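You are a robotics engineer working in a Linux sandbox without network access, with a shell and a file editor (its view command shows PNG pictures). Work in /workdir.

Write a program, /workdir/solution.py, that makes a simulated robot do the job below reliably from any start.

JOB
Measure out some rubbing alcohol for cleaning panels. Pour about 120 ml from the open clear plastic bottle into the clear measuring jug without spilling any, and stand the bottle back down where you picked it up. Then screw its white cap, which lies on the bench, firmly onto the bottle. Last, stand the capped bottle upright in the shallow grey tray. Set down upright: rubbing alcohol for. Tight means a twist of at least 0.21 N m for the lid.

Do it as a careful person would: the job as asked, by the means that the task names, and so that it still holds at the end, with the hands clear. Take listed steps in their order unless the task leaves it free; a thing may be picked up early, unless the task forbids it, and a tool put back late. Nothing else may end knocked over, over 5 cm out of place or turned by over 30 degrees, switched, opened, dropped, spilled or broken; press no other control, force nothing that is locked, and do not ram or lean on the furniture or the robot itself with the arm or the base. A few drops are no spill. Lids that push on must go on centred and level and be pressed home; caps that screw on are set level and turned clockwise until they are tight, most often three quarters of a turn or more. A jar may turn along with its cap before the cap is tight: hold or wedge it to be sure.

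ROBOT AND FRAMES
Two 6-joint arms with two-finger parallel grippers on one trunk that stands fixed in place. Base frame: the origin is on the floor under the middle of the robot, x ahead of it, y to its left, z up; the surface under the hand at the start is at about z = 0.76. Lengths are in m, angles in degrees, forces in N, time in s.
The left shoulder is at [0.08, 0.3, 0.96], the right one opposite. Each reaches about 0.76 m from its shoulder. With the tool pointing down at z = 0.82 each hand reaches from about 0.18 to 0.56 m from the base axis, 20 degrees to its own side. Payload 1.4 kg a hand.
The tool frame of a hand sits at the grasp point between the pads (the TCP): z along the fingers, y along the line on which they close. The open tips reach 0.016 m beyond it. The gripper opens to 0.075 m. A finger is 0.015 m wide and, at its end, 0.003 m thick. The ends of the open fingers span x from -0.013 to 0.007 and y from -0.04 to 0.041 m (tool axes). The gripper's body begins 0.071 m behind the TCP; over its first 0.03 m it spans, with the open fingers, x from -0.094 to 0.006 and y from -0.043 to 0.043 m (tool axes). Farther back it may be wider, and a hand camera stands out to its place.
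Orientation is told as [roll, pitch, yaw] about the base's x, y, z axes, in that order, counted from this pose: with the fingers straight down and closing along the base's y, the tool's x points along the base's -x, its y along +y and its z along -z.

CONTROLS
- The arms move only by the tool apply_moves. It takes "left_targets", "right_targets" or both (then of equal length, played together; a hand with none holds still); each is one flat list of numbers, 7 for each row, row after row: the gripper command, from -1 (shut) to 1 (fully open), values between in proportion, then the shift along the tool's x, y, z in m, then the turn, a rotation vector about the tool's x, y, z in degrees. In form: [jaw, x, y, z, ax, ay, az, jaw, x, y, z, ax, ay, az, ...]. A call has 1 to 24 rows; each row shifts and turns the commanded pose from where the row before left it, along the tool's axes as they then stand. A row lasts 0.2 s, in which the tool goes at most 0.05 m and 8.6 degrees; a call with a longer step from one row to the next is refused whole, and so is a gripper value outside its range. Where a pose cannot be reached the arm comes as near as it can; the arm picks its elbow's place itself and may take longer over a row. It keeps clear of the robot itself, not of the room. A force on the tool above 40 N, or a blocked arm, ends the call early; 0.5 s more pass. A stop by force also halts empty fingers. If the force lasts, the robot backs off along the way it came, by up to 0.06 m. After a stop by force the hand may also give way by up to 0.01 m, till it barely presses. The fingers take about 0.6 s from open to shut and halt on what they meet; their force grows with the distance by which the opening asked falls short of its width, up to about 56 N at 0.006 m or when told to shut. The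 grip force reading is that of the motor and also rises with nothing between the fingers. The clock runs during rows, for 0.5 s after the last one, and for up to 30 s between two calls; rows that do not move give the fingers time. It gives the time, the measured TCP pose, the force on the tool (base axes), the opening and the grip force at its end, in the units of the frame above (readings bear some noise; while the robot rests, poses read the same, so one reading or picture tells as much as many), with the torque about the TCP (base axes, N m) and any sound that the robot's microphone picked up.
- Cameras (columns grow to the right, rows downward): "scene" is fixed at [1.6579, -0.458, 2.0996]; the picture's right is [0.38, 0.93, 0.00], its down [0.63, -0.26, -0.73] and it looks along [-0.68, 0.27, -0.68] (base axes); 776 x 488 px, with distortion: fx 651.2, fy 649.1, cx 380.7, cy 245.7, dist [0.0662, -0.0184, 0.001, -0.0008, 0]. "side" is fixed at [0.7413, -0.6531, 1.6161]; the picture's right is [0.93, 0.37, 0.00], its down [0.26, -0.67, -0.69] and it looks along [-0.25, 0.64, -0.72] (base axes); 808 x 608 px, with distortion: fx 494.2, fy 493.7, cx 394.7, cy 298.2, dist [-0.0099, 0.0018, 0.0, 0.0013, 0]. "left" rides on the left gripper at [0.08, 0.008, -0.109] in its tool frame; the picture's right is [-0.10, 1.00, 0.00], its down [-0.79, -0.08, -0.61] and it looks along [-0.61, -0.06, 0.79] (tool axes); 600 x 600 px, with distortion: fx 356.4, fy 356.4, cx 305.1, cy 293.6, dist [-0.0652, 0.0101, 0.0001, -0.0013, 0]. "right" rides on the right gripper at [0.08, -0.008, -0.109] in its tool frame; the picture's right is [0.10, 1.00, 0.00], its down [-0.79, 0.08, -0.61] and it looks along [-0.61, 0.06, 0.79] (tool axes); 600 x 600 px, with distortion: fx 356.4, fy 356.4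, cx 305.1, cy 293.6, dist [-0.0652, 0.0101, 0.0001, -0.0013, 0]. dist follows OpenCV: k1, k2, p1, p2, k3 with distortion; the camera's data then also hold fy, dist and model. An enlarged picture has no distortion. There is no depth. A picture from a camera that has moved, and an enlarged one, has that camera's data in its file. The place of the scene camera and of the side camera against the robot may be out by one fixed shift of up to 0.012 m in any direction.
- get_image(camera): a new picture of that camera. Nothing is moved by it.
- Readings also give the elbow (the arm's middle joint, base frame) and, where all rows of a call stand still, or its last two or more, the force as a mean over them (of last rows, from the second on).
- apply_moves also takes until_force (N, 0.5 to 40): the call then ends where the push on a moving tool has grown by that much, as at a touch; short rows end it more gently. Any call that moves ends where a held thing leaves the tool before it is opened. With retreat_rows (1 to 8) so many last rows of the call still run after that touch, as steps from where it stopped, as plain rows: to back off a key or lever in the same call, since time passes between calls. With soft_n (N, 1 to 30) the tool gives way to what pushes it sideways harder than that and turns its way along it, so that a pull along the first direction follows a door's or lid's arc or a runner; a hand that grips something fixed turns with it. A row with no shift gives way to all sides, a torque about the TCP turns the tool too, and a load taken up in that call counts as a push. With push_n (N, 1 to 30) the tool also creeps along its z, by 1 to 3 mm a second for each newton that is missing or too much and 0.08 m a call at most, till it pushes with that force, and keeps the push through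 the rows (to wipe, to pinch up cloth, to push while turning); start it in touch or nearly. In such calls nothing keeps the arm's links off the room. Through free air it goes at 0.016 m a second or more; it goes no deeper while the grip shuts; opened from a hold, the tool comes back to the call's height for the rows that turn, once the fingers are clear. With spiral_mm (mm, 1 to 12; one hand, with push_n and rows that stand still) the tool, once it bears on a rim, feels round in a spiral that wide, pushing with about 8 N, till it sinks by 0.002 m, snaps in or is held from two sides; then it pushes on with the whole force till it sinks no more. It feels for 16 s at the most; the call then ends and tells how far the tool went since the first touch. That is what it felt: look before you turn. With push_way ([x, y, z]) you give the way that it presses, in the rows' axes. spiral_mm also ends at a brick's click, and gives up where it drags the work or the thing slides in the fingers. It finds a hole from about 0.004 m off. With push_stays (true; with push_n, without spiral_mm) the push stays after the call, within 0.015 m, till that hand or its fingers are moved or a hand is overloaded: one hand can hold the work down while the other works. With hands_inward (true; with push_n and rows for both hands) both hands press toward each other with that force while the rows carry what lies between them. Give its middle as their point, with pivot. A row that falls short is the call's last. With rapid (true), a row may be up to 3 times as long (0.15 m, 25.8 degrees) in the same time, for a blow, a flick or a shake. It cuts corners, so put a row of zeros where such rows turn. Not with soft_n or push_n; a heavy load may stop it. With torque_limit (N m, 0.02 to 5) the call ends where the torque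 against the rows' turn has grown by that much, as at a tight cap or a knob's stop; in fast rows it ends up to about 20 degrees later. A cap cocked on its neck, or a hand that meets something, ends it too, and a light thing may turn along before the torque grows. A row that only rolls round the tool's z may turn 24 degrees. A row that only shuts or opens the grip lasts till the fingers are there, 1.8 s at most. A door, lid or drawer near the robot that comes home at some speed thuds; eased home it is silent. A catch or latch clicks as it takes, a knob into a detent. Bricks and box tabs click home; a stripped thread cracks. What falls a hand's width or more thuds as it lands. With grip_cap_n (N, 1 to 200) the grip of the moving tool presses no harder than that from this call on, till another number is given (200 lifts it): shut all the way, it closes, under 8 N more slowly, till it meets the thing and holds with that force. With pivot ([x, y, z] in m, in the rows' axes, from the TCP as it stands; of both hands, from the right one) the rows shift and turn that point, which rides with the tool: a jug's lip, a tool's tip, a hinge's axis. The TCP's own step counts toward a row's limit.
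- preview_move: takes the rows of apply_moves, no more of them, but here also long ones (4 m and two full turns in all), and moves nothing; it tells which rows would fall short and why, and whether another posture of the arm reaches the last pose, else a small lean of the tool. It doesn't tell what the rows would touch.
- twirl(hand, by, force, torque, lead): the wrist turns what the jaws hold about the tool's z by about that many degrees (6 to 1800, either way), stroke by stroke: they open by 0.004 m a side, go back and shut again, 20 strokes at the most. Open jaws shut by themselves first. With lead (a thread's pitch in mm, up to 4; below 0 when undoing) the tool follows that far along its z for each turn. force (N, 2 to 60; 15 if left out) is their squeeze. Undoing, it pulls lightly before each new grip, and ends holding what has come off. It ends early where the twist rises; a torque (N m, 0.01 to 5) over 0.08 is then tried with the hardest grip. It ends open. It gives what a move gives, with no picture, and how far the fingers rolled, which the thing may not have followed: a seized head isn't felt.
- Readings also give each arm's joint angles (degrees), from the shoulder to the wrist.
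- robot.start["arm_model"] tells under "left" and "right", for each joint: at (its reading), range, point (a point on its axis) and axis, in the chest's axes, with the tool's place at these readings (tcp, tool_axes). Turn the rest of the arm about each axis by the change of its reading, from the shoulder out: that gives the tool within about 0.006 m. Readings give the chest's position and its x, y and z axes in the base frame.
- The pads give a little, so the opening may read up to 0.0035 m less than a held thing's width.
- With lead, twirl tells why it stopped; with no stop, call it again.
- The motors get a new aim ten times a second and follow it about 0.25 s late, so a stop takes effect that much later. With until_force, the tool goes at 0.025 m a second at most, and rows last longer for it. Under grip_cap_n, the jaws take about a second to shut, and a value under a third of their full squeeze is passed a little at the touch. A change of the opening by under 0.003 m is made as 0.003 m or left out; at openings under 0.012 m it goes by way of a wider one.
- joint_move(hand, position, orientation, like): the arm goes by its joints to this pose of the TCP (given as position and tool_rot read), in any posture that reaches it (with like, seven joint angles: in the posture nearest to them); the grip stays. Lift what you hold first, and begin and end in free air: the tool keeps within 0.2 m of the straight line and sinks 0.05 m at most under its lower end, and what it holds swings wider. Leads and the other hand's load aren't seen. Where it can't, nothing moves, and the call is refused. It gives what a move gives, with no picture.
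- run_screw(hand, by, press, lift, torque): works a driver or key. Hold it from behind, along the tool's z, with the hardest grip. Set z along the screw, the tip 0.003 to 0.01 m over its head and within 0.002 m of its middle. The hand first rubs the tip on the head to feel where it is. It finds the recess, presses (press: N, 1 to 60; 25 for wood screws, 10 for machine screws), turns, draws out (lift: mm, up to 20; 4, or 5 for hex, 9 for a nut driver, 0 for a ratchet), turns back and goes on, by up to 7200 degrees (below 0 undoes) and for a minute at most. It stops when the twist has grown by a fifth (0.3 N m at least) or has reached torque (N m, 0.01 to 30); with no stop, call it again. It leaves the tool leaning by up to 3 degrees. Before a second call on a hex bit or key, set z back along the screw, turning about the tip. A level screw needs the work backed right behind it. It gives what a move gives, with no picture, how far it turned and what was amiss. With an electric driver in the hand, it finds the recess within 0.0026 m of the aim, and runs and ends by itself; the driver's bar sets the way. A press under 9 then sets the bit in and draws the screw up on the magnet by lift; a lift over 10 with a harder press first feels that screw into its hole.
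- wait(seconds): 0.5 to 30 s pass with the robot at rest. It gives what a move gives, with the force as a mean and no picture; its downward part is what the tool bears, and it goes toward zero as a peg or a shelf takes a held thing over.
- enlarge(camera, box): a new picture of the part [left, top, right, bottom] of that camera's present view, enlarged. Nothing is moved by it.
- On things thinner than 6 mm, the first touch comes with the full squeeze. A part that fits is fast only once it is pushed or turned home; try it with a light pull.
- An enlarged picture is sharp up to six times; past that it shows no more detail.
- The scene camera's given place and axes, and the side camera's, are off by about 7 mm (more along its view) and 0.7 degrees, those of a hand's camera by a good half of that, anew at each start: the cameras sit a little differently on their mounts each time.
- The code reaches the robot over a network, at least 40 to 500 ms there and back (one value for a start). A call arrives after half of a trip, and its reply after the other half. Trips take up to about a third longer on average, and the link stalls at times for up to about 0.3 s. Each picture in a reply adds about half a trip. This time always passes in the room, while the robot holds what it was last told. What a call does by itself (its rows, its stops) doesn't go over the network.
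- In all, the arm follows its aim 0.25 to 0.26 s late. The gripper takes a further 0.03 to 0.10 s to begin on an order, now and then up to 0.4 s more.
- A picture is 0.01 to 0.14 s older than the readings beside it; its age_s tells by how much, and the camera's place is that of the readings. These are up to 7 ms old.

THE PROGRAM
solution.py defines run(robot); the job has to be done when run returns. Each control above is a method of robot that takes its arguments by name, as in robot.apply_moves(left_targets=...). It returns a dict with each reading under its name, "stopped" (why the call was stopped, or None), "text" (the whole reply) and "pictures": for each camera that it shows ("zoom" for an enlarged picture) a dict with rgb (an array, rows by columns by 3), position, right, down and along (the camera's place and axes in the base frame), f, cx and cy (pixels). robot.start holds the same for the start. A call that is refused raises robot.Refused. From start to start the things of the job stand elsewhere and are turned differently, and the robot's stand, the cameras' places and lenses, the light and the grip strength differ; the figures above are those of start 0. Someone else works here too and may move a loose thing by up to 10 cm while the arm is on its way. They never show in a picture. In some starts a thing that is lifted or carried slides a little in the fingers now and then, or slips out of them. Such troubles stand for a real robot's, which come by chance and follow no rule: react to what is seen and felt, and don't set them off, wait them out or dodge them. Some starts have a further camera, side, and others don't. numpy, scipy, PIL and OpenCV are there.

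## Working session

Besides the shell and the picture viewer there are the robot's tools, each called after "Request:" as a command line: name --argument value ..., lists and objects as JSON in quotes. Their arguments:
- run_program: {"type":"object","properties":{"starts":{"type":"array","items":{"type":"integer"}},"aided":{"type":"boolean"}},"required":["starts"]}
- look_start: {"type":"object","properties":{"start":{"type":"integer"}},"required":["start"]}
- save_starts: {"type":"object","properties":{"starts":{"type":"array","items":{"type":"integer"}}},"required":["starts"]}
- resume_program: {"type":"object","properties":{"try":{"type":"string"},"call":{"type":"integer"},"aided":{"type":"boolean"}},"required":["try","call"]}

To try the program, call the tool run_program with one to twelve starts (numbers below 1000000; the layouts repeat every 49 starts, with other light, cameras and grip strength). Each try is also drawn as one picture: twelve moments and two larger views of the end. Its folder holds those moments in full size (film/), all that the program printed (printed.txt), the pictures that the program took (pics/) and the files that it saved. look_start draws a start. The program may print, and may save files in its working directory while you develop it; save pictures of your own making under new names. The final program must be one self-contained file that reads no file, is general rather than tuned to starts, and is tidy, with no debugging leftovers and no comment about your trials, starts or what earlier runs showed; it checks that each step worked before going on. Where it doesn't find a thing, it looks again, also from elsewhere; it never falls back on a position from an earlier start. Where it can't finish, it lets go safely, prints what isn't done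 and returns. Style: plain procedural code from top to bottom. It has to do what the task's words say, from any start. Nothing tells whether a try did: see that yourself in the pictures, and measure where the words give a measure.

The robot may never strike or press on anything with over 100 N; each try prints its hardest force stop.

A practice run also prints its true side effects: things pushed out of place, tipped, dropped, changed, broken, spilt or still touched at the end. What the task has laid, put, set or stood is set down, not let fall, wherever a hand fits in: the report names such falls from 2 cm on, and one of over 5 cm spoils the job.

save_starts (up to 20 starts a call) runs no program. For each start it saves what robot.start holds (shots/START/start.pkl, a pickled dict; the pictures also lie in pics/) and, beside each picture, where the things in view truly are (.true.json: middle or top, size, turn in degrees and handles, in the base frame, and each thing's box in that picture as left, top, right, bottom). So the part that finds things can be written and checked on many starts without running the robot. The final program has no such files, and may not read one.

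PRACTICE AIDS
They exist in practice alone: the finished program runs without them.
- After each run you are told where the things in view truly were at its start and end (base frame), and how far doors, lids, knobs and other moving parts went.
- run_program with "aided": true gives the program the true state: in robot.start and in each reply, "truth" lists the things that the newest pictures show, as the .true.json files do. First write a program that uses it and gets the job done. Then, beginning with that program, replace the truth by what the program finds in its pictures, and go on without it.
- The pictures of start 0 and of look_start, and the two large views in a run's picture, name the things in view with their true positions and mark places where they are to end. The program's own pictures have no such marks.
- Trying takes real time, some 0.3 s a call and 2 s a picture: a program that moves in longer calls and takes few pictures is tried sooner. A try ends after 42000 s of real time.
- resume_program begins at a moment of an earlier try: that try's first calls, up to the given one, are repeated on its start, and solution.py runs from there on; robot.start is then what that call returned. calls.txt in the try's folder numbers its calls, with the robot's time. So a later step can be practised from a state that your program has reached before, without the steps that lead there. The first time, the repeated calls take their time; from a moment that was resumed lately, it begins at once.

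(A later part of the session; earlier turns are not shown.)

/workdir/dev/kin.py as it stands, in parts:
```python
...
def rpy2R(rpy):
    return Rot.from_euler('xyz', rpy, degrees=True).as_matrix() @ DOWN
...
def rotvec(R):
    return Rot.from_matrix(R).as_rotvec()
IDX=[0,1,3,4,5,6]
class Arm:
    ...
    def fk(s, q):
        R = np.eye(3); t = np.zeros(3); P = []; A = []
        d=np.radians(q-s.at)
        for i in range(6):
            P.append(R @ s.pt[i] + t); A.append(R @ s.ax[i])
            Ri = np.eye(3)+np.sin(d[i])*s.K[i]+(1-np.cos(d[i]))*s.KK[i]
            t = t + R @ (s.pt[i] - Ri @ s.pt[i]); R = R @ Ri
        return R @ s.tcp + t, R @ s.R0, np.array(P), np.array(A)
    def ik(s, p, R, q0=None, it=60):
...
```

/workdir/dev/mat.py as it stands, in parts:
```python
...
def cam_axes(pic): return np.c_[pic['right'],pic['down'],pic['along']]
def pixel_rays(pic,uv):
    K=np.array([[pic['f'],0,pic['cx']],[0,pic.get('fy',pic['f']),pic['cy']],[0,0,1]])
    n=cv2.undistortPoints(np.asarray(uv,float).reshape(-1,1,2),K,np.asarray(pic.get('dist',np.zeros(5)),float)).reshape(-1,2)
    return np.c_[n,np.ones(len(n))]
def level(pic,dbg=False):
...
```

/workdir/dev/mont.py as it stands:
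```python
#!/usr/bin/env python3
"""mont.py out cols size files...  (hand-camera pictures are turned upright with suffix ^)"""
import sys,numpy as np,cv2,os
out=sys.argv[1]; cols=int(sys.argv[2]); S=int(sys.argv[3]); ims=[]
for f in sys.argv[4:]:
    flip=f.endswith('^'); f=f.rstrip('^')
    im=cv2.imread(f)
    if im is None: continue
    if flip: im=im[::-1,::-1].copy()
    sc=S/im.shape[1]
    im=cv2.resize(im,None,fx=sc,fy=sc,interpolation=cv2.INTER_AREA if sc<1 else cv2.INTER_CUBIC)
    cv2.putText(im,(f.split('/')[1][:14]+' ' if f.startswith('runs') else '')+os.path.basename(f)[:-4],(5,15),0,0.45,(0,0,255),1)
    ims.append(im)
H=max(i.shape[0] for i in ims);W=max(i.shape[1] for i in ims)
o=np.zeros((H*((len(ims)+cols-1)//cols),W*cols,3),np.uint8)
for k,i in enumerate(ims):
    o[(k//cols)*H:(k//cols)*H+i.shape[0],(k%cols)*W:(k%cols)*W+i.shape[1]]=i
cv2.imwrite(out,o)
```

```bash
cd /workdir; cat > dev/t_fk.py <<'E'
import sys,time; sys.path.insert(0,'dev')
from kin import *; from cam import *; from mat import *
from scipy.optimize import least_squares
np.set_printoptions(precision=2,suppress=True,linewidth=200)
def fk_err(A,q,rots,trs,cp,cR):
    # each joint gets an extra small rigid error, in its parent's frame, about its point
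    R=np.eye(3);t=np.zeros(3); d=np.radians(q-A.at)
    for i in range(6):
        Ri=Rot.from_rotvec(rots[i]).as_matrix()@Rot.from_rotvec(A.ax[i]*d[i]).as_matrix()
        t=t+R@(A.pt[i]+trs[i]-Ri@A.pt[i]); R=R@Ri
    return R@A.tcp+t,R@A.R0
def torque(A,q):
    p,R,P,Ax=A.fk(q)
    pts=[(P[1]+P[2])/2,(P[2]+P[3])/2,(P[3]+P[4])/2,P[5],p+R@[-0.044,0,-0.09]]; ms=[1.2,0.9,0.4,0.35,0.6]
    return np.array([sum(ms[k]*np.cross(pts[k]-P[i],[0,0,-9.81])@Ax[i] for k in range(5) if k+1>=i) for i in range(6)])
for run in ('005_start0','005_start3'):
    am,ch,out=pickle.load(open(f'dev/cal_{run}.pkl','rb'))
    for hand in ('left','right'):
        A=Arm({'arm_model':am,'chest position':ch},hand)
        D=[]
        for h,r,pic,At,C,dxy,qq in out:
            if h!=hand or dxy is None or (run=='005_start3' and abs(dxy[0]+12.49)<.01): continue
            q=np.array(r[h+'_joint angles'])[IDX]; p=np.array(r[h+'_position']); R=rpy2R(r[h+'_tool_rot'])
            q2,e=A.ik(p,R,q)
            D.append((q2,R.T@(pic['position']-p),R.T@Rot.from_matrix(cam_axes(pic)).as_matrix(),At,C+np.r_[dxy,0]/1000,torque(A,q2),q2-q))
        print(run,hand,'max q diff',np.abs([d[6] for d in D]).max(0))
        for name,use in (('offs+cam',(1,0,0,1,0)),('offs+cam+sag',(1,0,0,1,1)),('offs+cam+base',(1,2,2,1,0)),('all',(1,1,1,1,1))):
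            def res(x,raw=False):
                off=x[:6]*np.radians(3)*use[0]; rots=x[6:24].reshape(6,3)*np.radians(0.7)*(use[1]>0); trs=x[24:42].reshape(6,3)*0.003*(use[2]>0)
                if use[1]==2: rots[1:]=0; trs[1:]=0
                cr=Rot.from_rotvec(x[42:45]*np.radians(0.5)).as_matrix(); ct=x[45:48]*0.003; k=x[48:54]*np.array([0,.2,.2,.5,.5,.5])*use[4]
                o=[]
                for q,cp,cR,At,C,tau,_ in D:
                    p,R=fk_err(A,q+np.degrees(off)+k*tau,rots,trs,cp,cR)
                    o.append(np.r_[np.degrees(rotvec(At@(R@cr@cR).T)),(C-p-R@(cp+ct))*1000])
                o=np.array(o)
                return (o,np.degrees(off),ct*1000,x[42:45]*.5,k,np.degrees(rots[0]),trs[0]*1000) if raw else np.r_[(o/[.15,.15,.15,1,1,1]).ravel(),x]
            s=least_squares(res,np.zeros(54),max_nfev=6)
            o,off,ct,cr,k,r0,t0=res(s.x,True)
            print(f'  {name:14s}',np.sqrt((o**2).mean(0)),'off',off,'cam',ct,cr,'k',k if use[4] else '',(r0,t0) if use[1] else '')
E
python3 dev/t_fk.py
```

```text
005_start0 left max q diff [0.12 0.12 0.27 0.15 0.13 0.11]
  offs+cam       [0.18 0.13 0.15 1.26 1.97 1.58] off [ 0.61  1.25 -0.6   1.69  2.95 -1.59] cam [-1.93 -1.71  5.54] [ 0.06 -0.29  0.1 ] k  
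  offs+cam+sag   [0.19 0.1  0.16 1.24 1.92 1.51] off [ 0.61  1.22 -1.68  1.54  2.94 -1.58] cam [-1.86 -1.66  5.87] [ 0.04 -0.27  0.1 ] k [-0.    0.    0.19  0.28 -0.06 -0.  ] 
  offs+cam+base  [0.12 0.1  0.07 1.05 1.21 0.8 ] off [ 0.91  1.1   1.07  0.64  2.44 -0.86] cam [-1.43 -1.6   5.07] [ 0.06 -0.23  0.11] k  (array([ 0.39, -0.86, -0.05]), array([6.25, 2.75, 4.23]))
  all            [0.09 0.08 0.06 0.73 1.03 0.78] off [ 1.16  0.65  0.46  1.18  2.16 -0.9 ] cam [-1.51 -1.72  3.  ] [ 0.04 -0.24  0.12] k [-0.    0.01  0.03  0.26  0.1   0.  ] (array([ 0.39, -0.87, -0.06]), array([ 4.28,  2.86, -0.18]))
005_start0 right max q diff [0.14 0.09 0.11 0.18 0.15 0.13]
  offs+cam       [ 0.54  0.43  0.27  6.3   5.96 11.02] off [ 1.92 -4.75  6.27 -8.51  1.1   2.61] cam [ 4.81  0.89 -8.66] [0.11 0.35 0.29] k  
  offs+cam+sag   [0.61 0.57 0.24 5.24 6.31 6.78] off [  1.89  -7.4   17.28 -10.4    1.08   2.71] cam [ 5.21  1.69 -4.71] [0.08 0.35 0.21] k [-0.    0.32 -2.18  4.06  0.41  0.  ] 
  offs+cam+base  [0.17 0.18 0.14 1.43 3.08 1.73] off [ 0.15  0.38  1.   -8.05 -0.3   1.87] cam [2.07 0.25 2.76] [-0.04  0.43  0.02] k  (array([-0.3 , -0.69,  0.01]), array([-32.05,  -8.27,   4.79]))
  all            [0.11 0.11 0.12 0.95 1.75 1.13] off [ 1.03  0.49 -1.13 -5.73  0.05  1.43] cam [2.36 0.74 2.45] [-0.07  0.45 -0.  ] k [ 0.    0.06  0.04  0.33  0.84 -0.  ] (array([-0.03, -1.11,  0.06]), array([-26.43,  -5.87,  -3.01]))
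005_start3 left max q diff [0.06 0.08 0.19 0.14 0.08 0.07]
  offs+cam       [0.19 0.09 0.14 1.91 1.64 1.31] off [-0.11  0.88  0.31  0.42  1.47  0.85] cam [-0.31  0.82 -1.27] [ 0.22 -0.56 -0.09] k  
  offs+cam+sag   [0.19 0.09 0.15 1.9  1.66 1.19] off [-0.1   1.06 -0.09  0.37  1.48  0.85] cam [-0.28  0.85 -1.52] [ 0.22 -0.54 -0.09] k [-0.   -0.02  0.08  0.01 -0.18  0.  ] 
  offs+cam+base  [0.08 0.09 0.12 1.51 1.34 0.96] off [ 0.21  1.64  0.62 -0.02  1.02  1.52] cam [-0.01  0.48  0.31] [ 0.17 -0.47 -0.08] k  (array([ 0.17, -0.98, -0.01]), array([2.61, 5.05, 3.08]))
  all            [0.06 0.07 0.1  1.38 0.8  0.8 ] off [0.74 1.23 0.59 0.3  1.15 1.21] cam [0.11 0.28 1.23] [ 0.19 -0.49 -0.06] k [ 0.   -0.    0.02  0.05  0.09  0.  ] (array([ 0.06, -0.85, -0.04]), array([-1.57,  7.37,  0.56]))
005_start3 right max q diff [0.07 0.14 0.19 0.13 0.07 0.07]
  offs+cam       [0.31 0.23 0.16 1.66 2.22 2.33] off [ 1.12 -1.56  2.43 -2.37  1.79 -1.63] cam [-5.45 -0.35  1.93] [-0.1  -0.26 -0.04] k  
  offs+cam+sag   [0.28 0.17 0.14 1.38 2.27 1.61] off [ 1.14 -2.66  2.65 -2.52  1.77 -1.6 ] cam [-5.44 -0.4   3.8 ] [-0.04 -0.29 -0.02] k [-0.    0.15 -0.09  0.99  0.38 -0.  ] 
  offs+cam+base  [0.14 0.18 0.14 1.13 1.44 1.51] off [ 0.21  0.48  1.15 -2.28  1.19 -2.35] cam [-6.01 -0.99  2.78] [-0.2  -0.24  0.01] k  (array([ 0.03, -0.91,  0.01]), array([-7.23,  1.85,  0.64]))
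  all            [0.13 0.13 0.1  0.84 1.11 1.34] off [ 0.58 -0.77 -0.15 -0.94  0.83 -2.23] cam [-5.99 -0.72  2.4 ] [-0.13 -0.28  0.  ] k [-0.    0.07  0.14  0.7   0.49  0.  ] (array([ 0.11, -0.74,  0.03]), array([-7.17,  1.55, -1.45]))
```

```bash
cd /workdir; cat > dev/t_vert.py <<'E'
import sys,time; sys.path.insert(0,'dev')
from kin import *; from cam import *; from mat import *
np.set_printoptions(precision=2,suppress=True,linewidth=200)
lsd=cv2.createLineSegmentDetector()
for run in ('005_start0','005_start3'):
    am,ch,out=pickle.load(open(f'dev/cal_{run}.pkl','rb'))
    st,log=pickle.load(open(f'runs/{run}/log.pkl','rb'))
    for hand in ('left','right'):
        Ns=[];Ls=[]
        for (h,r,pic,At,C,dxy,qq),l in zip(out,log):
            if h!=hand: continue
            pic=l[4]; seg=lsd.detect(cv2.cvtColor(pic['rgb'],cv2.COLOR_RGB2GRAY))[0].reshape(-1,4)
            ln=np.hypot(*(seg[:,2:]-seg[:,:2]).T); seg=seg[ln>25]; ln=ln[ln>25]
            a=pixel_rays(pic,seg[:,:2])@At.T; b=pixel_rays(pic,seg[:,2:])@At.T
            N=np.cross(a,b); N/=np.linalg.norm(N,axis=1,keepdims=True)
            k=np.abs(N[:,1])>0.1
            Ns.append(N[k]);Ls.append(ln[k])
        N=np.vstack(Ns);ln=np.concatenate(Ls)
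        for ax in (2,0):
            z=np.eye(3)[ax]
            for wd in (.05,.04,.03,.02,.015,.015,.01,.01):
                w=np.clip(1-(N@z/wd)**2,0,1)**2*ln
                z=np.linalg.eigh((N*w[:,None]).T@N)[1][:,0]; z*=np.sign(z[ax])
            print(run,hand,ax,np.degrees(z),(w>0).sum())
# rib profile against view angle
am,ch,out=pickle.load(open(f'dev/cal_005_start0.pkl','rb'))
st,log=pickle.load(open(f'runs/005_start0/log.pkl','rb'))
tiles=[]
for k in (1,11,18,29):
    h,r,pic,At,C,dxy,qq=out[k]; pic=log[k][4]; L=level(pic)
    v,u=np.nonzero(L['mask']); d=pixel_rays(pic,np.c_[u,v])@At.T; X=(C[2]-.76)*d[:,0]/-d[:,2]; phi=np.degrees(np.arctan2(d[:,0],-d[:,2]))
    g=pic['rgb'].mean(2)[v,u]
    a=np.histogram2d(phi,X%RIB,[np.arange(-30,72,3),np.linspace(0,RIB,29)],weights=g)[0]; n=np.histogram2d(phi,X%RIB,[np.arange(-30,72,3),np.linspace(0,RIB,29)])[0]
    t=a/np.maximum(n,1); t=t/np.maximum(t.sum(1,keepdims=True)/np.maximum((n>0).sum(1,keepdims=True),1),1)
    tiles.append(cv2.resize(np.clip(np.hstack([t,t])*128,0,255).astype(np.uint8),None,fx=5,fy=10,interpolation=0))
cv2.imwrite('v/a.png',np.hstack(tiles))
E
python3 dev/t_vert.py
```

```text
005_start0 left 2 [-0.09 -0.03 57.3 ] 194
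005_start0 left 0 [57.3  -0.13  0.11] 239
005_start0 right 2 [-0.07  0.03 57.3 ] 186
005_start0 right 0 [57.3   0.04  0.13] 199
005_start3 left 2 [-0.06  0.01 57.3 ] 169
005_start3 left 0 [57.3   0.02  0.07] 172
005_start3 right 2 [-0.24  0.02 57.3 ] 139
005_start3 right 0 [57.3   0.14  0.2 ] 176
```

View /workdir/v/a.png

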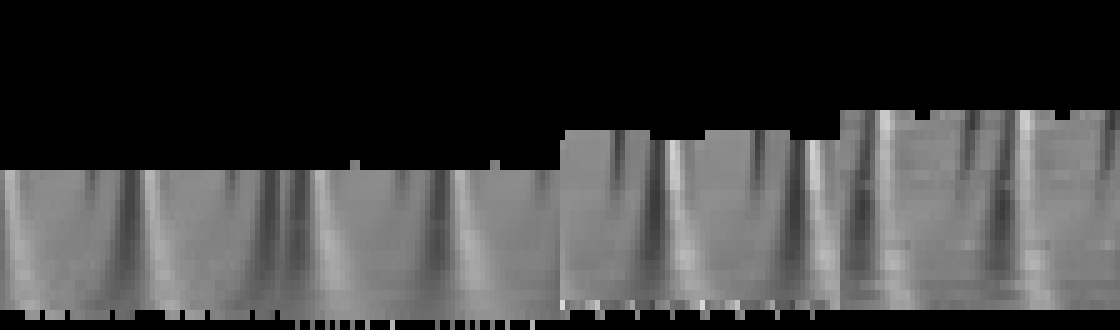

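```bash
cd /workdir; cat > dev/t_fr.py <<'E'
import sys,time; sys.path.insert(0,'dev')
from kin import *; from cam import *
np.set_printoptions(precision=2,suppress=True,linewidth=200)
st,log=pickle.load(open(f'runs/005_start0/log.pkl','rb'))
prev=None
for h,p,R,r,pic in log[:26]:
    A=Arm(st,h); q=np.array(r[h+'_joint angles'])[IDX]
    qm,_=A.ik(np.array(r[h+'_position']),rpy2R(r[h+'_tool_rot']),q); qc,_=A.ik(p,R,q)
    print(h[0],(q-prev).round(0) if prev is not None else '', qm-qc, (np.array(r[h+'_position'])-p)*1000, r[h+'_wrist_force'],r[h+'_torque']); prev=q
E
python3 dev/t_fr.py
```

```text
l  [ 0.07 -0.35  0.64 -0.16 -0.45  0.12] [-2.18 -0.74 -0.79] [-3.8, 2.8, -3.1] [-0.05, 0.03, -0.01]
l [-16. -39.  51.  -1.   5.  78.] [ 0.03  0.65 -0.41  0.52 -0.4  -0.23] [-0.58 -1.02 -1.43] [2.7, -1.0, 1.6] [0.04, 0.06, -0.02]
l [ 32.   6.   6. -22.  21. -86.] [-0.05 -0.4  -0.03  0.02 -0.56  0.17] [-0.85 -0.62  1.49] [0.1, 1.4, 0.4] [-0.03, 0.07, -0.01]
l [-17. -16.  18. -20. -24. 105.] [ 0.05  0.44 -0.22  0.28 -0.   -0.02] [-0.03 -0.42 -1.82] [2.3, -2.6, 0.7] [0.05, 0.05, 0.0]
l [  6.  37. -57.  41.   0.  51.] [-0.09 -0.68  0.65 -0.58 -0.23 -0.26] [-0.6   0.63  2.54] [-3.2, 4.5, -2.9] [-0.07, -0.04, -0.07]
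l [ -16.  -27.   34.  -18.   -3. -115.] [ 0.09  0.84 -0.64  0.69  0.25  0.04] [ 0.56 -0.14 -2.14] [3.6, -2.5, 2.0] [0.08, 0.04, 0.04]
l [ -4. -14.  16.  -9. -16. -66.] [ 0.22  0.4  -0.29  0.37  0.61  0.08] [ 0.36  0.34 -1.33] [2.3, -1.4, 1.5] [0.02, 0.03, 0.03]
l [ 22.  30. -33.  13.  16.  74.] [-0.1  -0.43  0.33 -0.22 -0.31 -0.27] [-0.52  0.53  1.36] [-2.2, 3.8, -3.3] [-0.06, -0.02, -0.02]
l [ -2. -18.  23.  -9.  11. -13.] [-0.01  0.36 -0.57  0.54 -0.43  0.24] [-0.49 -1.37  0.13] [1.7, -1.8, 1.9] [-0.04, 0.07, -0.02]
l [  2. -11.  26. -32. -12. -74.] [-0.16  0.31 -0.3   0.58  0.18  0.04] [ 0.93  1.29 -1.6 ] [1.1, -2.0, 0.7] [0.03, 0.04, 0.04]
l [-22.  44. -74.  66. -16. 148.] [ 0.02 -0.62  0.31 -0.35  0.36 -0.  ] [-0.04  0.84  2.65] [-0.1, 0.2, 0.8] [0.04, 0.01, 0.0]
l [  8. -30.  48. -25.  14.  17.] [-0.31  0.82 -0.72  0.8  -0.55 -0.3 ] [ 0.38  0.22 -1.33] [4.0, -1.1, 1.7] [0.0, 0.03, -0.03]
l [ -15.   35.  -41.   -2.  -31. -166.] [ 0.12 -0.41 -0.23  0.34  0.51  0.13] [-0.71  0.54  4.11] [-5.8, 0.6, -3.3] [0.04, -0.04, 0.04]
l [-14. -17.  27. -15.  -6.   8.] [ 0.07  0.81 -0.68  0.94  0.52 -0.46] [ 0.86  0.79 -4.5 ] [3.2, 0.0, 0.1] [0.03, 0.01, -0.01]
l [ 41. -28.  28.   0.  52. 185.] [-0.24  0.37 -0.25 -0.03 -0.48 -0.45] [ 0.8  -0.69 -0.61] [2.7, -2.1, 1.7] [-0.01, 0.06, -0.02]
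l [  -8.   45.  -73.   47.  -19. -122.] [ 0.05 -0.45  0.03 -0.13  0.07 -0.02] [-0.23  0.03  3.18] [-0.9, 0.3, 0.3] [0.0, -0.04, -0.01]
l [  0. -27.  41. -20.   2.  17.] [ 0.07  0.86 -0.68  0.69 -0.38 -0.43] [-0.31 -1.3  -1.99] [2.8, -2.2, 1.3] [0.0, 0.03, -0.05]
l [  0.  29. -34.  -2.   3.  64.] [-0.15 -0.71  0.88 -0.43 -0.3  -0.18] [-1.04  1.44  1.7 ] [-3.6, 2.5, -2.1] [-0.02, -0.01, -0.03]
r [ 6. -6.  8.  3.  4. 30.] [-0.06 -0.19 -0.17  0.29 -0.55 -0.4 ] [-1.68 -0.06  2.22] [-0.6, 0.2, 1.1] [0.02, 0.01, 0.04]
r [   4.  -61.   75.  -49.   16. -135.] [-0.27  0.2   0.03 -0.74 -0.87  0.39] [1.07 2.57 0.34] [0.7, 0.2, -1.2] [0.13, -0.02, 0.03]
r [-25.  39. -42.  54. -21. 138.] [-0.08 -0.42  0.62  0.01  0.19 -0.39] [-2.35 -2.04 -1.18] [-2.8, -1.1, -0.2] [-0.05, 0.0, 0.05]
r [  7.  -4.   1.  -8.  -2. -70.] [-0.2   0.47 -0.21  0.32  0.06  0.26] [ 0.63 -0.97 -1.79] [2.4, 1.4, 0.7] [-0.06, 0.04, -0.02]
r [  2.  19. -21.  20.   8.  87.] [-0.1  -0.56  0.47 -0.24 -0.17 -0.15] [-0.96 -0.75  1.52] [-3.3, -3.1, -2.2] [0.05, 0.04, 0.02]
r [ -0. -21.  24. -26. -30. -70.] [-0.2   0.45 -0.39  0.24  0.2   0.19] [ 2.19 -0.55 -0.77] [1.5, 1.2, 1.3] [-0.03, 0.02, -0.02]
r [  7.  34. -44.  31.  17. -84.] [-0.03 -0.73 -0.09 -0.02 -0.09  0.32] [-0.57 -0.16  5.37] [1.0, 0.1, 1.9] [-0.02, 0.04, -0.05]
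r [-14. -33.  39. -11.  -2.  90.] [ 0.11  0.11  0.59 -0.38  0.33 -0.29] [-0.16 -0.62 -3.58] [-0.1, 0.3, -2.4] [0.01, -0.02, 0.02]
```

```bash
cd /workdir; cat > dev/t_fk2.py <<'E'
exec(open('dev/t_fk.py').read().split("for run in")[0])
for run in ('005_start0','005_start3'):
    am,ch,out=pickle.load(open(f'dev/cal_{run}.pkl','rb'))
    for hand in ('left','right'):
        A=Arm({'arm_model':am,'chest position':ch},hand)
        D=[]
        for h,r,pic,At,C,dxy,qq in out:
            if h!=hand or dxy is None or (run=='005_start3' and abs(dxy[0]+12.49)<.01): continue
            q=np.array(r[h+'_joint angles'])[IDX]; p=np.array(r[h+'_position']); R=rpy2R(r[h+'_tool_rot'])
            q2,e=A.ik(p,R,q)
            D.append((q2,R.T@(pic['position']-p),R.T@Rot.from_matrix(cam_axes(pic)).as_matrix(),At,C+np.r_[dxy,0]/1000,torque(A,q2),p,R))
        print(run,hand)
        for name in ('base','base+tool','base+gain','base+sag','base+tool+sag','base+back','toolonly'):
            def res(x,raw=False):
                off=x[:6]*3; rots=np.zeros((6,3)); trs=np.zeros((6,3))
                if 'base' in name: rots[0]=x[6:9]*np.radians(1); trs[0]=x[9:12]*0.02
                cr=Rot.from_rotvec(x[12:15]*np.radians(0.5)).as_matrix(); ct=x[15:18]*(0.02 if 'tool' in name else 0.003); k=x[18:24]
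                o=[]
                for q,cp,cR,At,C,tau,p0,R0 in D:
                    qq=q+off
                    if 'gain' in name: qq=qq+k*0.02*(q-A.at)
                    if 'sag' in name: qq=qq+k*tau*np.array([0,.2,.2,.5,.5,.5])
                    if 'back' in name: qq=qq+k*np.sign(tau)*0.5
                    p,R=fk_err(A,qq,rots,trs,cp,cR)
                    o.append(np.r_[np.degrees(rotvec(At@(R@cr@cR).T)),(C-p-R@(cp+ct))*1000])
                o=np.array(o)
                return (o,off,ct*1000,x[12:15]*.5,k,np.degrees(rots[0]),trs[0]*1000) if raw else np.r_[(o/[.15,.15,.15,1,1,1]).ravel(),x]
            s=least_squares(res,np.zeros(24),max_nfev=6)
            o,off,ct,cr,k,r0,t0=res(s.x,True)
            print(f'  {name:14s}',np.sqrt((o**2).mean(0)),'off',off,'cam',ct.round(1),'k',k,r0,t0.round(0))
E
python3 dev/t_fk2.py
```

```text
005_start0 left
  base           [0.12 0.1  0.07 1.08 1.14 0.79] off [ 0.9   1.15  1.35  0.38  2.39 -0.79] cam [-1.4 -1.6  5.6] k [0. 0. 0. 0. 0. 0.] [ 0.42 -0.94 -0.1 ] [6. 3. 6.]
  base+tool      [0.12 0.1  0.07 1.09 1.12 0.79] off [ 0.88  1.17  1.49  0.24  2.39 -0.9 ] cam [-1.4 -1.9  6.6] k [0. 0. 0. 0. 0. 0.] [ 0.41 -0.95 -0.1 ] [6. 4. 7.]
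  base+gain      [0.1  0.08 0.06 0.87 1.11 0.89] off [ 1.05  1.68  0.48  1.28  2.39 -0.75] cam [-1.4 -1.6  6. ] k [-0.18  0.48  0.38 -0.02 -0.39 -0.01] [ 0.2  -1.27 -0.12] [7. 3. 2.]
  base+sag       [0.09 0.09 0.07 1.07 1.15 0.81] off [ 0.9   1.1   1.27  0.31  2.41 -0.81] cam [-1.4 -1.6  5.9] k [0.   0.07 0.02 0.58 0.8  0.  ] [ 0.31 -1.05 -0.1 ] [7. 3. 5.]
  base+tool+sag  [0.09 0.09 0.07 1.08 1.12 0.81] off [ 0.88  1.14  1.29  0.16  2.4  -0.91] cam [-1.4 -1.9  7.1] k [-0.    0.07  0.14  0.57  0.9   0.  ] [ 0.28 -1.08 -0.1 ] [6. 3. 7.]
  base+back      [0.11 0.1  0.06 1.07 1.14 0.8 ] off [ 0.88  1.22  1.37  0.34  2.42 -0.82] cam [-1.4 -1.7  5.9] k [-0.    0.07  0.08  0.02  0.12  0.  ] [ 0.32 -1.04 -0.1 ] [6. 3. 6.]
  toolonly       [0.18 0.13 0.15 1.26 1.97 1.56] off [ 0.6   1.22 -0.63  1.75  2.95 -1.68] cam [-1.9 -1.9  5.9] k [0. 0. 0. 0. 0. 0.] [0. 0. 0.] [0. 0. 0.]
005_start0 right
  base           [0.17 0.18 0.15 1.54 2.92 1.59] off [ 0.13  0.48  2.29 -9.52 -0.31  1.86] cam [2.2 0.4 4.6] k [0. 0. 0. 0. 0. 0.] [-0.31 -0.62  0.01] [-34.  -9.  13.]
  base+tool      [0.17 0.18 0.15 1.57 2.9  1.59] off [ 0.13  0.47  2.41 -9.62 -0.31  1.83] cam [2.2 0.5 5. ] k [0. 0. 0. 0. 0. 0.] [-0.31 -0.62  0.01] [-35. -10.  14.]
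  base+gain      [0.13 0.22 0.11 1.27 1.92 1.09] off [ 0.33  1.45 -1.48 -5.48 -0.18  1.88] cam [2.2 0.2 7. ] k [-0.18  1.89  1.18 -0.48 -0.45  0.02] [ 0.   -0.98  0.04] [-32.  -8.  -2.]
  base+sag       [0.11 0.2  0.14 1.4  2.49 1.29] off [ 0.24 -0.54  0.69 -8.69 -0.05  1.84] cam [2.3 0.4 5.9] k [0.   0.64 0.65 1.82 1.01 0.  ] [ 0.01 -0.68  0.03] [-33.  -8.   8.]
  base+tool+sag  [0.11 0.2  0.14 1.44 2.45 1.29] off [ 0.25 -0.56  0.7  -8.8  -0.05  1.81] cam [2.3 0.5 6.5] k [0.   0.65 0.77 1.81 1.05 0.  ] [ 0.01 -0.68  0.03] [-33.  -8.   9.]
  base+back      [0.17 0.18 0.13 1.54 2.95 1.58] off [ 0.11  0.49  2.21 -9.24 -0.32  1.81] cam [2.2 0.4 4.6] k [-0.    0.03  0.12 -0.51  0.05 -0.09] [-0.3  -0.64  0.01] [-34.  -9.  13.]
  toolonly       [ 0.54  0.43  0.27  6.29  5.97 11.02] off [ 1.92 -4.7   6.3  -8.59  1.1   2.55] cam [ 4.8  1.  -9.1] k [0. 0. 0. 0. 0. 0.] [0. 0. 0.] [0. 0. 0.]
005_start3 left
  base           [0.08 0.1  0.12 1.46 1.26 1.03] off [ 0.24  1.77  0.95 -0.45  0.98  1.6 ] cam [0.1 0.4 1.4] k [0. 0. 0. 0. 0. 0.] [ 0.21 -1.06 -0.03] [2. 6. 6.]
  base+tool      [0.08 0.1  0.12 1.46 1.26 1.04] off [ 0.24  1.79  1.   -0.5   0.97  1.62] cam [0.2 0.4 1.7] k [0. 0. 0. 0. 0. 0.] [ 0.21 -1.06 -0.03] [2. 6. 6.]
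  base+gain      [0.11 0.09 0.12 1.37 1.11 0.85] off [ 0.2   2.04  0.86 -0.52  1.04  1.63] cam [0.3 0.2 3.1] k [ 0.12  0.03  0.33  0.24 -0.06 -0.04] [ 0.17 -1.03 -0.02] [1. 7. 8.]
  base+sag       [0.11 0.08 0.12 1.4  1.19 0.93] off [ 0.3   2.33  0.68 -0.74  1.04  1.64] cam [0.3 0.3 2.4] k [-0.   -0.21  0.39 -0.11  0.63  0.  ] [ 0.12 -1.1  -0.03] [1. 7. 8.]
  base+tool+sag  [0.11 0.08 0.12 1.38 1.17 0.96] off [ 0.3   2.39  0.71 -0.84  1.04  1.67] cam [0.3 0.3 3. ] k [-0.   -0.21  0.45 -0.14  0.68  0.  ] [ 0.12 -1.11 -0.03] [1. 8. 9.]
  base+back      [0.08 0.09 0.12 1.47 1.25 1.02] off [ 0.23  1.78  0.92 -0.42  0.99  1.6 ] cam [0.1 0.4 1.6] k [-0.    0.1   0.05 -0.02  0.06  0.06] [ 0.16 -1.1  -0.03] [2. 6. 6.]
  toolonly       [0.19 0.09 0.14 1.91 1.63 1.31] off [-0.11  0.89  0.32  0.41  1.47  0.9 ] cam [-0.3  0.9 -1.3] k [0. 0. 0. 0. 0. 0.] [0. 0. 0.] [0. 0. 0.]
005_start3 right
  base           [0.14 0.19 0.14 1.14 1.41 1.49] off [ 0.17  0.57  1.27 -2.49  1.21 -2.4 ] cam [-6.  -1.   3.1] k [0. 0. 0. 0. 0. 0.] [ 0.06 -0.89  0.02] [-8.  2.  2.]
  base+tool      [0.14 0.19 0.14 1.13 1.42 1.49] off [ 0.18  0.57  1.33 -2.54  1.21 -2.31] cam [-6.1 -1.2  3.4] k [0. 0. 0. 0. 0. 0.] [ 0.07 -0.9   0.02] [-8.  2.  2.]
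  base+gain      [0.12 0.15 0.12 1.02 1.27 1.5 ] off [ 0.19  0.52  0.59 -1.3   1.28 -2.31] cam [-6.1 -1.   4.8] k [ 0.26  0.48  0.14 -0.54 -0.4   0.07] [ 0.23 -1.08  0.02] [-6.  2. -2.]
  base+sag       [0.13 0.14 0.12 1.08 1.38 1.49] off [ 0.25  0.25  0.4  -2.4   1.27 -2.36] cam [-6.  -1.   4.3] k [-0.    0.23  0.65  1.06  1.37 -0.  ] [ 0.19 -0.98  0.03] [-7.  2.  1.]
  base+tool+sag  [0.13 0.14 0.12 1.06 1.39 1.48] off [ 0.26  0.24  0.39 -2.46  1.28 -2.27] cam [-6.1 -1.2  4.9] k [ 0.    0.24  0.73  1.08  1.42 -0.  ] [ 0.2  -0.99  0.03] [-8.  2.  2.]
  base+back      [0.14 0.18 0.13 1.12 1.36 1.52] off [ 0.19  0.64  1.24 -2.37  1.14 -2.39] cam [-6.  -1.   3.2] k [-0.    0.04  0.07 -0.13  0.19  0.1 ] [ 0.08 -1.06  0.02] [-7.  2.  2.]
  toolonly       [0.31 0.23 0.16 1.66 2.23 2.33] off [ 1.12 -1.57  2.42 -2.35  1.79 -1.59] cam [-5.5 -0.4  2.1] k [0. 0. 0. 0. 0. 0.] [0. 0. 0.] [0. 0. 0.]
```

```bash
cd /workdir; mkdir -p parts
cat > parts/a_base.py <<'E'
"""Pour 120 ml from the bottle into the jug, stand the bottle back, cap it, stand it in the tray."""
import cv2
import numpy as np
from scipy.optimize import least_squares, minimize
from scipy.spatial.transform import Rotation

# Lengths are in m, angles in degrees, volumes in ml.
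BENCH = 0.76                        # height of the bench top
RIB = 0.0142                        # pitch of the mat's ribs, which run along y
UP = np.array([0.0, 0.0, 1.0])
TOOL_DOWN = np.diag([-1.0, 1.0, -1.0])
JOINTS = [0, 1, 3, 4, 5, 6]         # the six real joints among the seven that are read
JAW = 0.075                         # widest opening


class Unfinished(Exception):
    """A step could not be done."""


# ---------------------------------------------------------------- geometry

def unit(v):
    v = np.asarray(v, float)
    return v / np.linalg.norm(v, axis=-1, keepdims=True)


def spin(vector):
    """Rotation matrix of a rotation vector in radians."""
    return cv2.Rodrigues(np.asarray(vector, float))[0]


def spin_of(R):
    """Rotation vector, in radians, of a rotation matrix."""
    return Rotation.from_matrix(R).as_rotvec()


def turn(axis, degrees):
    return spin(unit(axis) * np.radians(degrees))


def angle_between(a, b):
    return np.degrees(np.arccos(np.clip(unit(a) @ unit(b), -1, 1)))


def swing(a, b):
    """The least rotation that takes direction a to direction b."""
    axis = np.cross(unit(a), unit(b))
    return turn(axis, angle_between(a, b)) if np.linalg.norm(axis) > 1e-9 else np.eye(3)


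def heading(degrees):
    return np.array([np.cos(np.radians(degrees)), np.sin(np.radians(degrees)), 0.0])


def bearing(v):
    return np.degrees(np.arctan2(v[1], v[0]))


def aim(azimuth, pitch, roll=0.0):
    """Tool axes with the fingers toward an azimuth, so many degrees below the level."""
    return turn(UP, azimuth) @ turn([0, 1, 0], pitch - 90) @ TOOL_DOWN @ turn(UP, roll)


def blend(a, b, step=0.02, step_angle=5.0):
    """Poses on the straight way from pose a (left out) to pose b."""
    w = spin_of(b[1] @ a[1].T)
    n = max(1, int(np.ceil(max(np.linalg.norm(b[0] - a[0]) / step, np.degrees(np.linalg.norm(w)) / step_angle))))
    return [(a[0] + (b[0] - a[0]) * k / n, spin(w * k / n) @ a[1]) for k in range(1, n + 1)]


# ---------------------------------------------------------------- arm model
# The readings come from the motors, so each arm gets a model of its errors that is fitted to
# pictures of the mat. All poses below are true poses unless they are called "read".

# Likely sizes of: joint offsets, sag per N m, tilt of the arm's foot, error of the TCP at the
# start, and turn and shift of the camera on its mount.
ERROR_SIZES = np.r_[[1.0, 1.5, 2.0, 5.0, 3.0, 2.5], [0.08, 0.15, 0.6, 0.6],
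                    np.radians([0.3, 1.0, 0.2]), [0.005] * 3, np.radians([0.4] * 3), [0.003] * 3]
LINK_WEIGHTS = np.array([12.0, 9.0, 4.0, 3.5, 6.0])


def read_pose(reply, hand):
    R = Rotation.from_euler("xyz", reply[hand + "_tool_rot"], degrees=True).as_matrix() @ TOOL_DOWN
    return np.array(reply[hand + "_position"]), R


def camera_axes(picture):
    return Rotation.from_matrix(np.c_[picture["right"], picture["down"], picture["along"]]).as_matrix()


def make_arm(robot, hand):
    model, chest = robot.start["arm_model"][hand], np.array(robot.start["chest position"])
    axes = unit(np.array(model["axis"])[JOINTS])
    arm = {"robot": robot, "hand": hand, "side": 1 if hand == "left" else -1, "jaw": 1.0,
           "home": np.array(model["at"])[JOINTS], "range": np.array(model["range"])[JOINTS],
           "points": np.array(model["point"])[JOINTS] + chest, "axes": axes,
           "tcp": np.array(model["tcp"]) + chest,
           "tool": Rotation.from_matrix(np.array(model["tool_axes"]).T).as_matrix(),
           "levelled": [], "reply": robot.start}
    p, R = read_pose(robot.start, hand)
    picture = robot.start["pictures"][hand]
    arm["mount_read"] = (R.T @ (picture["position"] - p), R.T @ camera_axes(picture))
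    arm["lens"] = {key: picture[key] for key in ("f", "fy", "cx", "cy", "dist")}
    set_errors(arm, np.zeros(len(ERROR_SIZES)))
    return arm


def chain(arm, q):
    """The TCP's pose, and the joints' points and axes, of a faultless arm."""
    R, t, points, axes = np.eye(3), np.zeros(3), [], []
    for point, axis, angle in zip(arm["points"], arm["axes"], np.radians(q - arm["home"])):
        points.append(R @ point + t)
        axes.append(R @ axis)
        R = R @ spin(axis * angle)
        t = points[-1] - R @ point
    return R @ arm["tcp"] + t, R @ arm["tool"], np.array(points), np.array(axes)


def sag_torques(arm, q):
    """Torque of the links' weight on joints 2 to 5."""
    p, R, points, axes = chain(arm, q)
    middles = np.vstack([(points[1:4] + points[2:5]) / 2, points[5], p + R @ [-0.044, 0, -0.09]])
    levers = np.array([LINK_WEIGHTS[i - 1:] @ (middles[i - 1:] - points[i]) for i in range(1, 5)])
    return levers[:, 0] * axes[1:5, 1] - levers[:, 1] * axes[1:5, 0]


def joint_errors(arm, q):
    return arm["offsets"] + np.r_[0, arm["sag"] * sag_torques(arm, q), 0]


def set_errors(arm, x):
    e = x * ERROR_SIZES
    arm.update(errors=x, offsets=e[:6], sag=e[6:10], foot=spin(e[10:13]))
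    arm["shift"] = arm["tcp"] + e[13:16] - arm["foot"] @ chain(arm, arm["home"] + joint_errors(arm, arm["home"]))[0]
    arm["mount"] = (arm["mount_read"][0] + e[19:22], spin(e[16:19]) @ arm["mount_read"][1])


def true_pose(arm, q):
    p, R = chain(arm, q + joint_errors(arm, q))[:2]
    return arm["foot"] @ p + arm["shift"], arm["foot"] @ R


def solve_chain(arm, p, R, q, offsets):
    """Joint readings that, with these offsets, bring the chain to a pose; and by how much they miss."""
    for _ in range(30):
        at, axes_now, points, axes = chain(arm, q + offsets)
        miss = np.r_[p - at, 0.2 * cv2.Rodrigues(R @ axes_now.T)[0][:, 0]]
        if miss @ miss < 1e-9:
            break
        J = np.r_[np.cross(axes, at - points).T, 0.2 * axes.T]
        dq = np.degrees(J.T @ np.linalg.solve(J @ J.T + 2e-5 * np.eye(6), miss))
        moved = np.clip(q + dq * min(1, 30 / np.abs(dq).max()), arm["range"][:, 0], arm["range"][:, 1])
        if np.abs(moved - q).max() < 0.002:
            break
        q = moved
    return q, np.linalg.norm(miss)


def joints_for(arm, pose, q=None, spare=2.0):
    """Joint readings for a true pose, or None if it is out of reach."""
    q = arm["home"] if q is None else q
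    p, R = arm["foot"].T @ (pose[0] - arm["shift"]), arm["foot"].T @ pose[1]
    for _ in range(2):
        q, miss = solve_chain(arm, p, R, q, joint_errors(arm, q))
        if miss > 0.004:
            return None
    room = min((q - arm["range"][:, 0]).min(), (arm["range"][:, 1] - q).min())
    return q if miss < 0.0003 and room >= spare and q[2] > 22 else None


def joints_now(arm):
    q = np.array(arm["reply"][arm["hand"] + "_joint angles"])[JOINTS]
    return solve_chain(arm, *read_pose(arm["reply"], arm["hand"]), q, 0)[0]


def pose_now(arm):
    return true_pose(arm, joints_now(arm))


def camera_at(arm, pose):
    return pose[0] + pose[1] @ arm["mount"][0], pose[1] @ arm["mount"][1]


def calibrate(arm):
    """Fit the arm's errors to all of its pictures that were levelled on the mat."""
    def misfit(x):
        set_errors(arm, x)
        rows = [x]
        for q, height, axes in arm["levelled"]:
            C, A = camera_at(arm, true_pose(arm, q))
            r = np.r_[np.degrees(spin_of(axes @ A.T)) / 0.15, (height - C[2]) / 0.001]
            rows.append(r / (1 + r @ r / 16) ** 0.25)
        return np.concatenate(rows)
    set_errors(arm, least_squares(misfit, arm["errors"], max_nfev=12, diff_step=None, ftol=1e-3).x)
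E
cat > dev/t_cal.py <<'E'
import sys,time,pickle; sys.path.insert(0,'dev')
exec(open('parts/a_base.py').read())
np.set_printoptions(precision=2,suppress=True,linewidth=200)
class Rb: pass
for run in ('005_start0','005_start3'):
    am,ch,out=pickle.load(open(f'dev/cal_{run}.pkl','rb'))
    rb=Rb(); rb.start=pickle.load(open(f'shots/{run[9:]}/start.pkl','rb'))
    for hand in ('left','right'):
      for n in (3,5,8,18):
        arm=make_arm(rb,hand); D=[]
        for h,r,pic,At,C,dxy,qq in out:
            if h!=hand or dxy is None or (run=='005_start3' and abs(dxy[0]+12.49)<.01): continue
            arm['reply']=r; D.append((joints_now(arm),C+np.r_[dxy,0]/1000,At))
        arm['levelled']=[(q,C[2],A) for q,C,A in D[:n]]
        t=time.time(); calibrate(arm); t=time.time()-t
        o=[]
        for q,C,A in D:
            c,a=camera_at(arm,true_pose(arm,q)); o.append(np.r_[np.degrees(spin_of(A@a.T)),(C-c)*1000])
        o=np.array(o); print(run,hand,n,'mean',o.mean(0),'sd',o.std(0),arm['offsets'],arm['sag'],((arm['mount'][0]-arm['mount_read'][0])*1000).round(1),'%.1fs'%t)
E
python3 dev/t_cal.py
```

```text
005_start0 left 3 mean [ 0.18  0.07  0.09 -0.99  3.09 -0.25] sd [0.16 0.27 0.13 1.18 2.12 1.06] [ 0.33  0.58  0.15  1.48  2.12 -1.56] [0.04 0.02 0.02 0.06] [-0.2 -1.5  1.1] 0.1s
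005_start0 left 5 mean [ 0.03  0.03  0.   -1.18  4.51  0.1 ] sd [0.17 0.12 0.08 1.44 2.25 0.75] [ 0.41  1.61  0.11  0.84  2.2  -1.42] [0.01 0.03 0.4  0.19] [-1.4 -0.7  1.8] 0.2s
005_start0 left 8 mean [ 0.03 -0.    0.02 -0.42  3.96  0.03] sd [0.17 0.1  0.08 1.31 2.36 0.71] [ 0.49  1.56 -0.13  1.28  2.18 -1.33] [0.01 0.02 0.44 0.12] [-1.9 -0.7  1.8] 0.2s
005_start0 left 18 mean [-0.    0.01 -0.    0.39  3.51  0.02] sd [0.1  0.09 0.08 1.53 2.1  0.55] [ 0.88  1.24  0.02  1.65  2.39 -0.97] [ 0.01 -0.02  0.32  0.57] [-1.2 -0.2  3. ] 0.5s
005_start0 right 3 mean [-0.   -0.12 -0.16 -0.99 -1.74 -0.49] sd [0.13 0.23 0.18 1.78 3.87 1.53] [ 0.33 -0.27 -0.85 -5.93  0.05  1.59] [ 0.05 -0.01  0.43  0.02] [-1.  -1.7  1.9] 0.1s
005_start0 right 5 mean [-0.04 -0.09  0.   -0.78 -3.05 -0.83] sd [0.14 0.18 0.15 2.34 4.62 1.37] [ 0.28  0.15 -0.92 -6.22 -0.12  1.81] [ 0.03 -0.01  0.53  0.14] [-2.8 -1.1  1.7] 0.2s
005_start0 right 8 mean [-0.02 -0.05  0.06 -0.22 -5.59 -0.38] sd [0.12 0.18 0.13 2.8  4.07 1.1 ] [ 0.32  0.86 -1.2  -6.55 -0.08  1.96] [ 0.03 -0.02  0.57  0.44] [-1.8  0.9  2.5] 0.3s
005_start0 right 18 mean [-0.01 -0.02  0.    0.3  -4.91 -0.09] sd [0.11 0.15 0.11 2.4  3.89 1.07] [ 0.16  0.55 -1.13 -6.15 -0.31  1.85] [ 0.04 -0.06  0.52  0.81] [-1.   0.7  2.4] 0.5s
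005_start3 left 3 mean [-0.02 -0.15 -0.14 -2.59  3.56 -0.03] sd [0.1  0.15 0.12 2.31 2.07 1.42] [ 0.01  1.14 -0.08  1.25  1.    1.39] [-0.02  0.01 -0.03  0.03] [ 0.9 -0.2  0.3] 0.1s
005_start3 left 5 mean [ 0.03 -0.02  0.   -2.4   5.17  0.15] sd [0.09 0.1  0.11 1.77 2.32 0.74] [ 0.26  1.35 -0.12  0.75  1.1   1.46] [-0.    0.02  0.03 -0.16] [-2.5  1.   0.3] 0.2s
005_start3 left 8 mean [ 0.   -0.02  0.02 -2.51  5.49 -0.14] sd [0.09 0.09 0.11 1.82 2.25 0.79] [ 0.26  1.37 -0.04  0.56  1.11  1.46] [-0.    0.03  0.03  0.04] [-2.6  0.6  0.3] 0.2s
005_start3 left 18 mean [-0.01 -0.    0.   -2.38  3.84 -0.01] sd [0.07 0.08 0.11 1.88 2.49 0.62] [0.21 0.99 0.09 0.68 1.12 1.38] [0.01 0.05 0.2  0.29] [-2.7  1.1  0.2] 0.4s
005_start3 right 3 mean [-0.16  0.15  0.06  2.03 -1.76  1.51] sd [0.25 0.18 0.14 2.53 5.93 1.99] [ 0.31 -0.23 -0.1  -1.17  1.38 -2.13] [-0.01  0.    0.01 -0.02] [0.1 1.6 1.4] 0.1s
005_start3 right 5 mean [-0.06  0.06  0.09  1.23 -2.22  0.67] sd [0.18 0.17 0.15 1.95 3.37 1.72] [ 0.23 -0.3  -0.08 -0.87  1.27 -2.14] [ 0.01 -0.    0.16 -0.14] [-3.8  1.8  1.5] 0.2s
005_start3 right 8 mean [-0.01  0.07  0.1   0.63 -3.23  0.68] sd [0.2  0.18 0.15 2.32 3.84 1.64] [ 0.36  0.19 -0.07 -1.66  1.47 -2.07] [0.02 0.02 0.29 0.16] [-3.3  2.3  1.7] 0.2s
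005_start3 right 18 mean [-0.02 -0.01  0.01 -2.24 -3.1  -0.02] sd [0.14 0.13 0.12 1.27 2.57 1.38] [ 0.01  0.24  0.89 -2.21  1.18 -2.48] [ 0.02 -0.02  0.65  0.45] [-4.6  0.9  4.3] 0.5s
```

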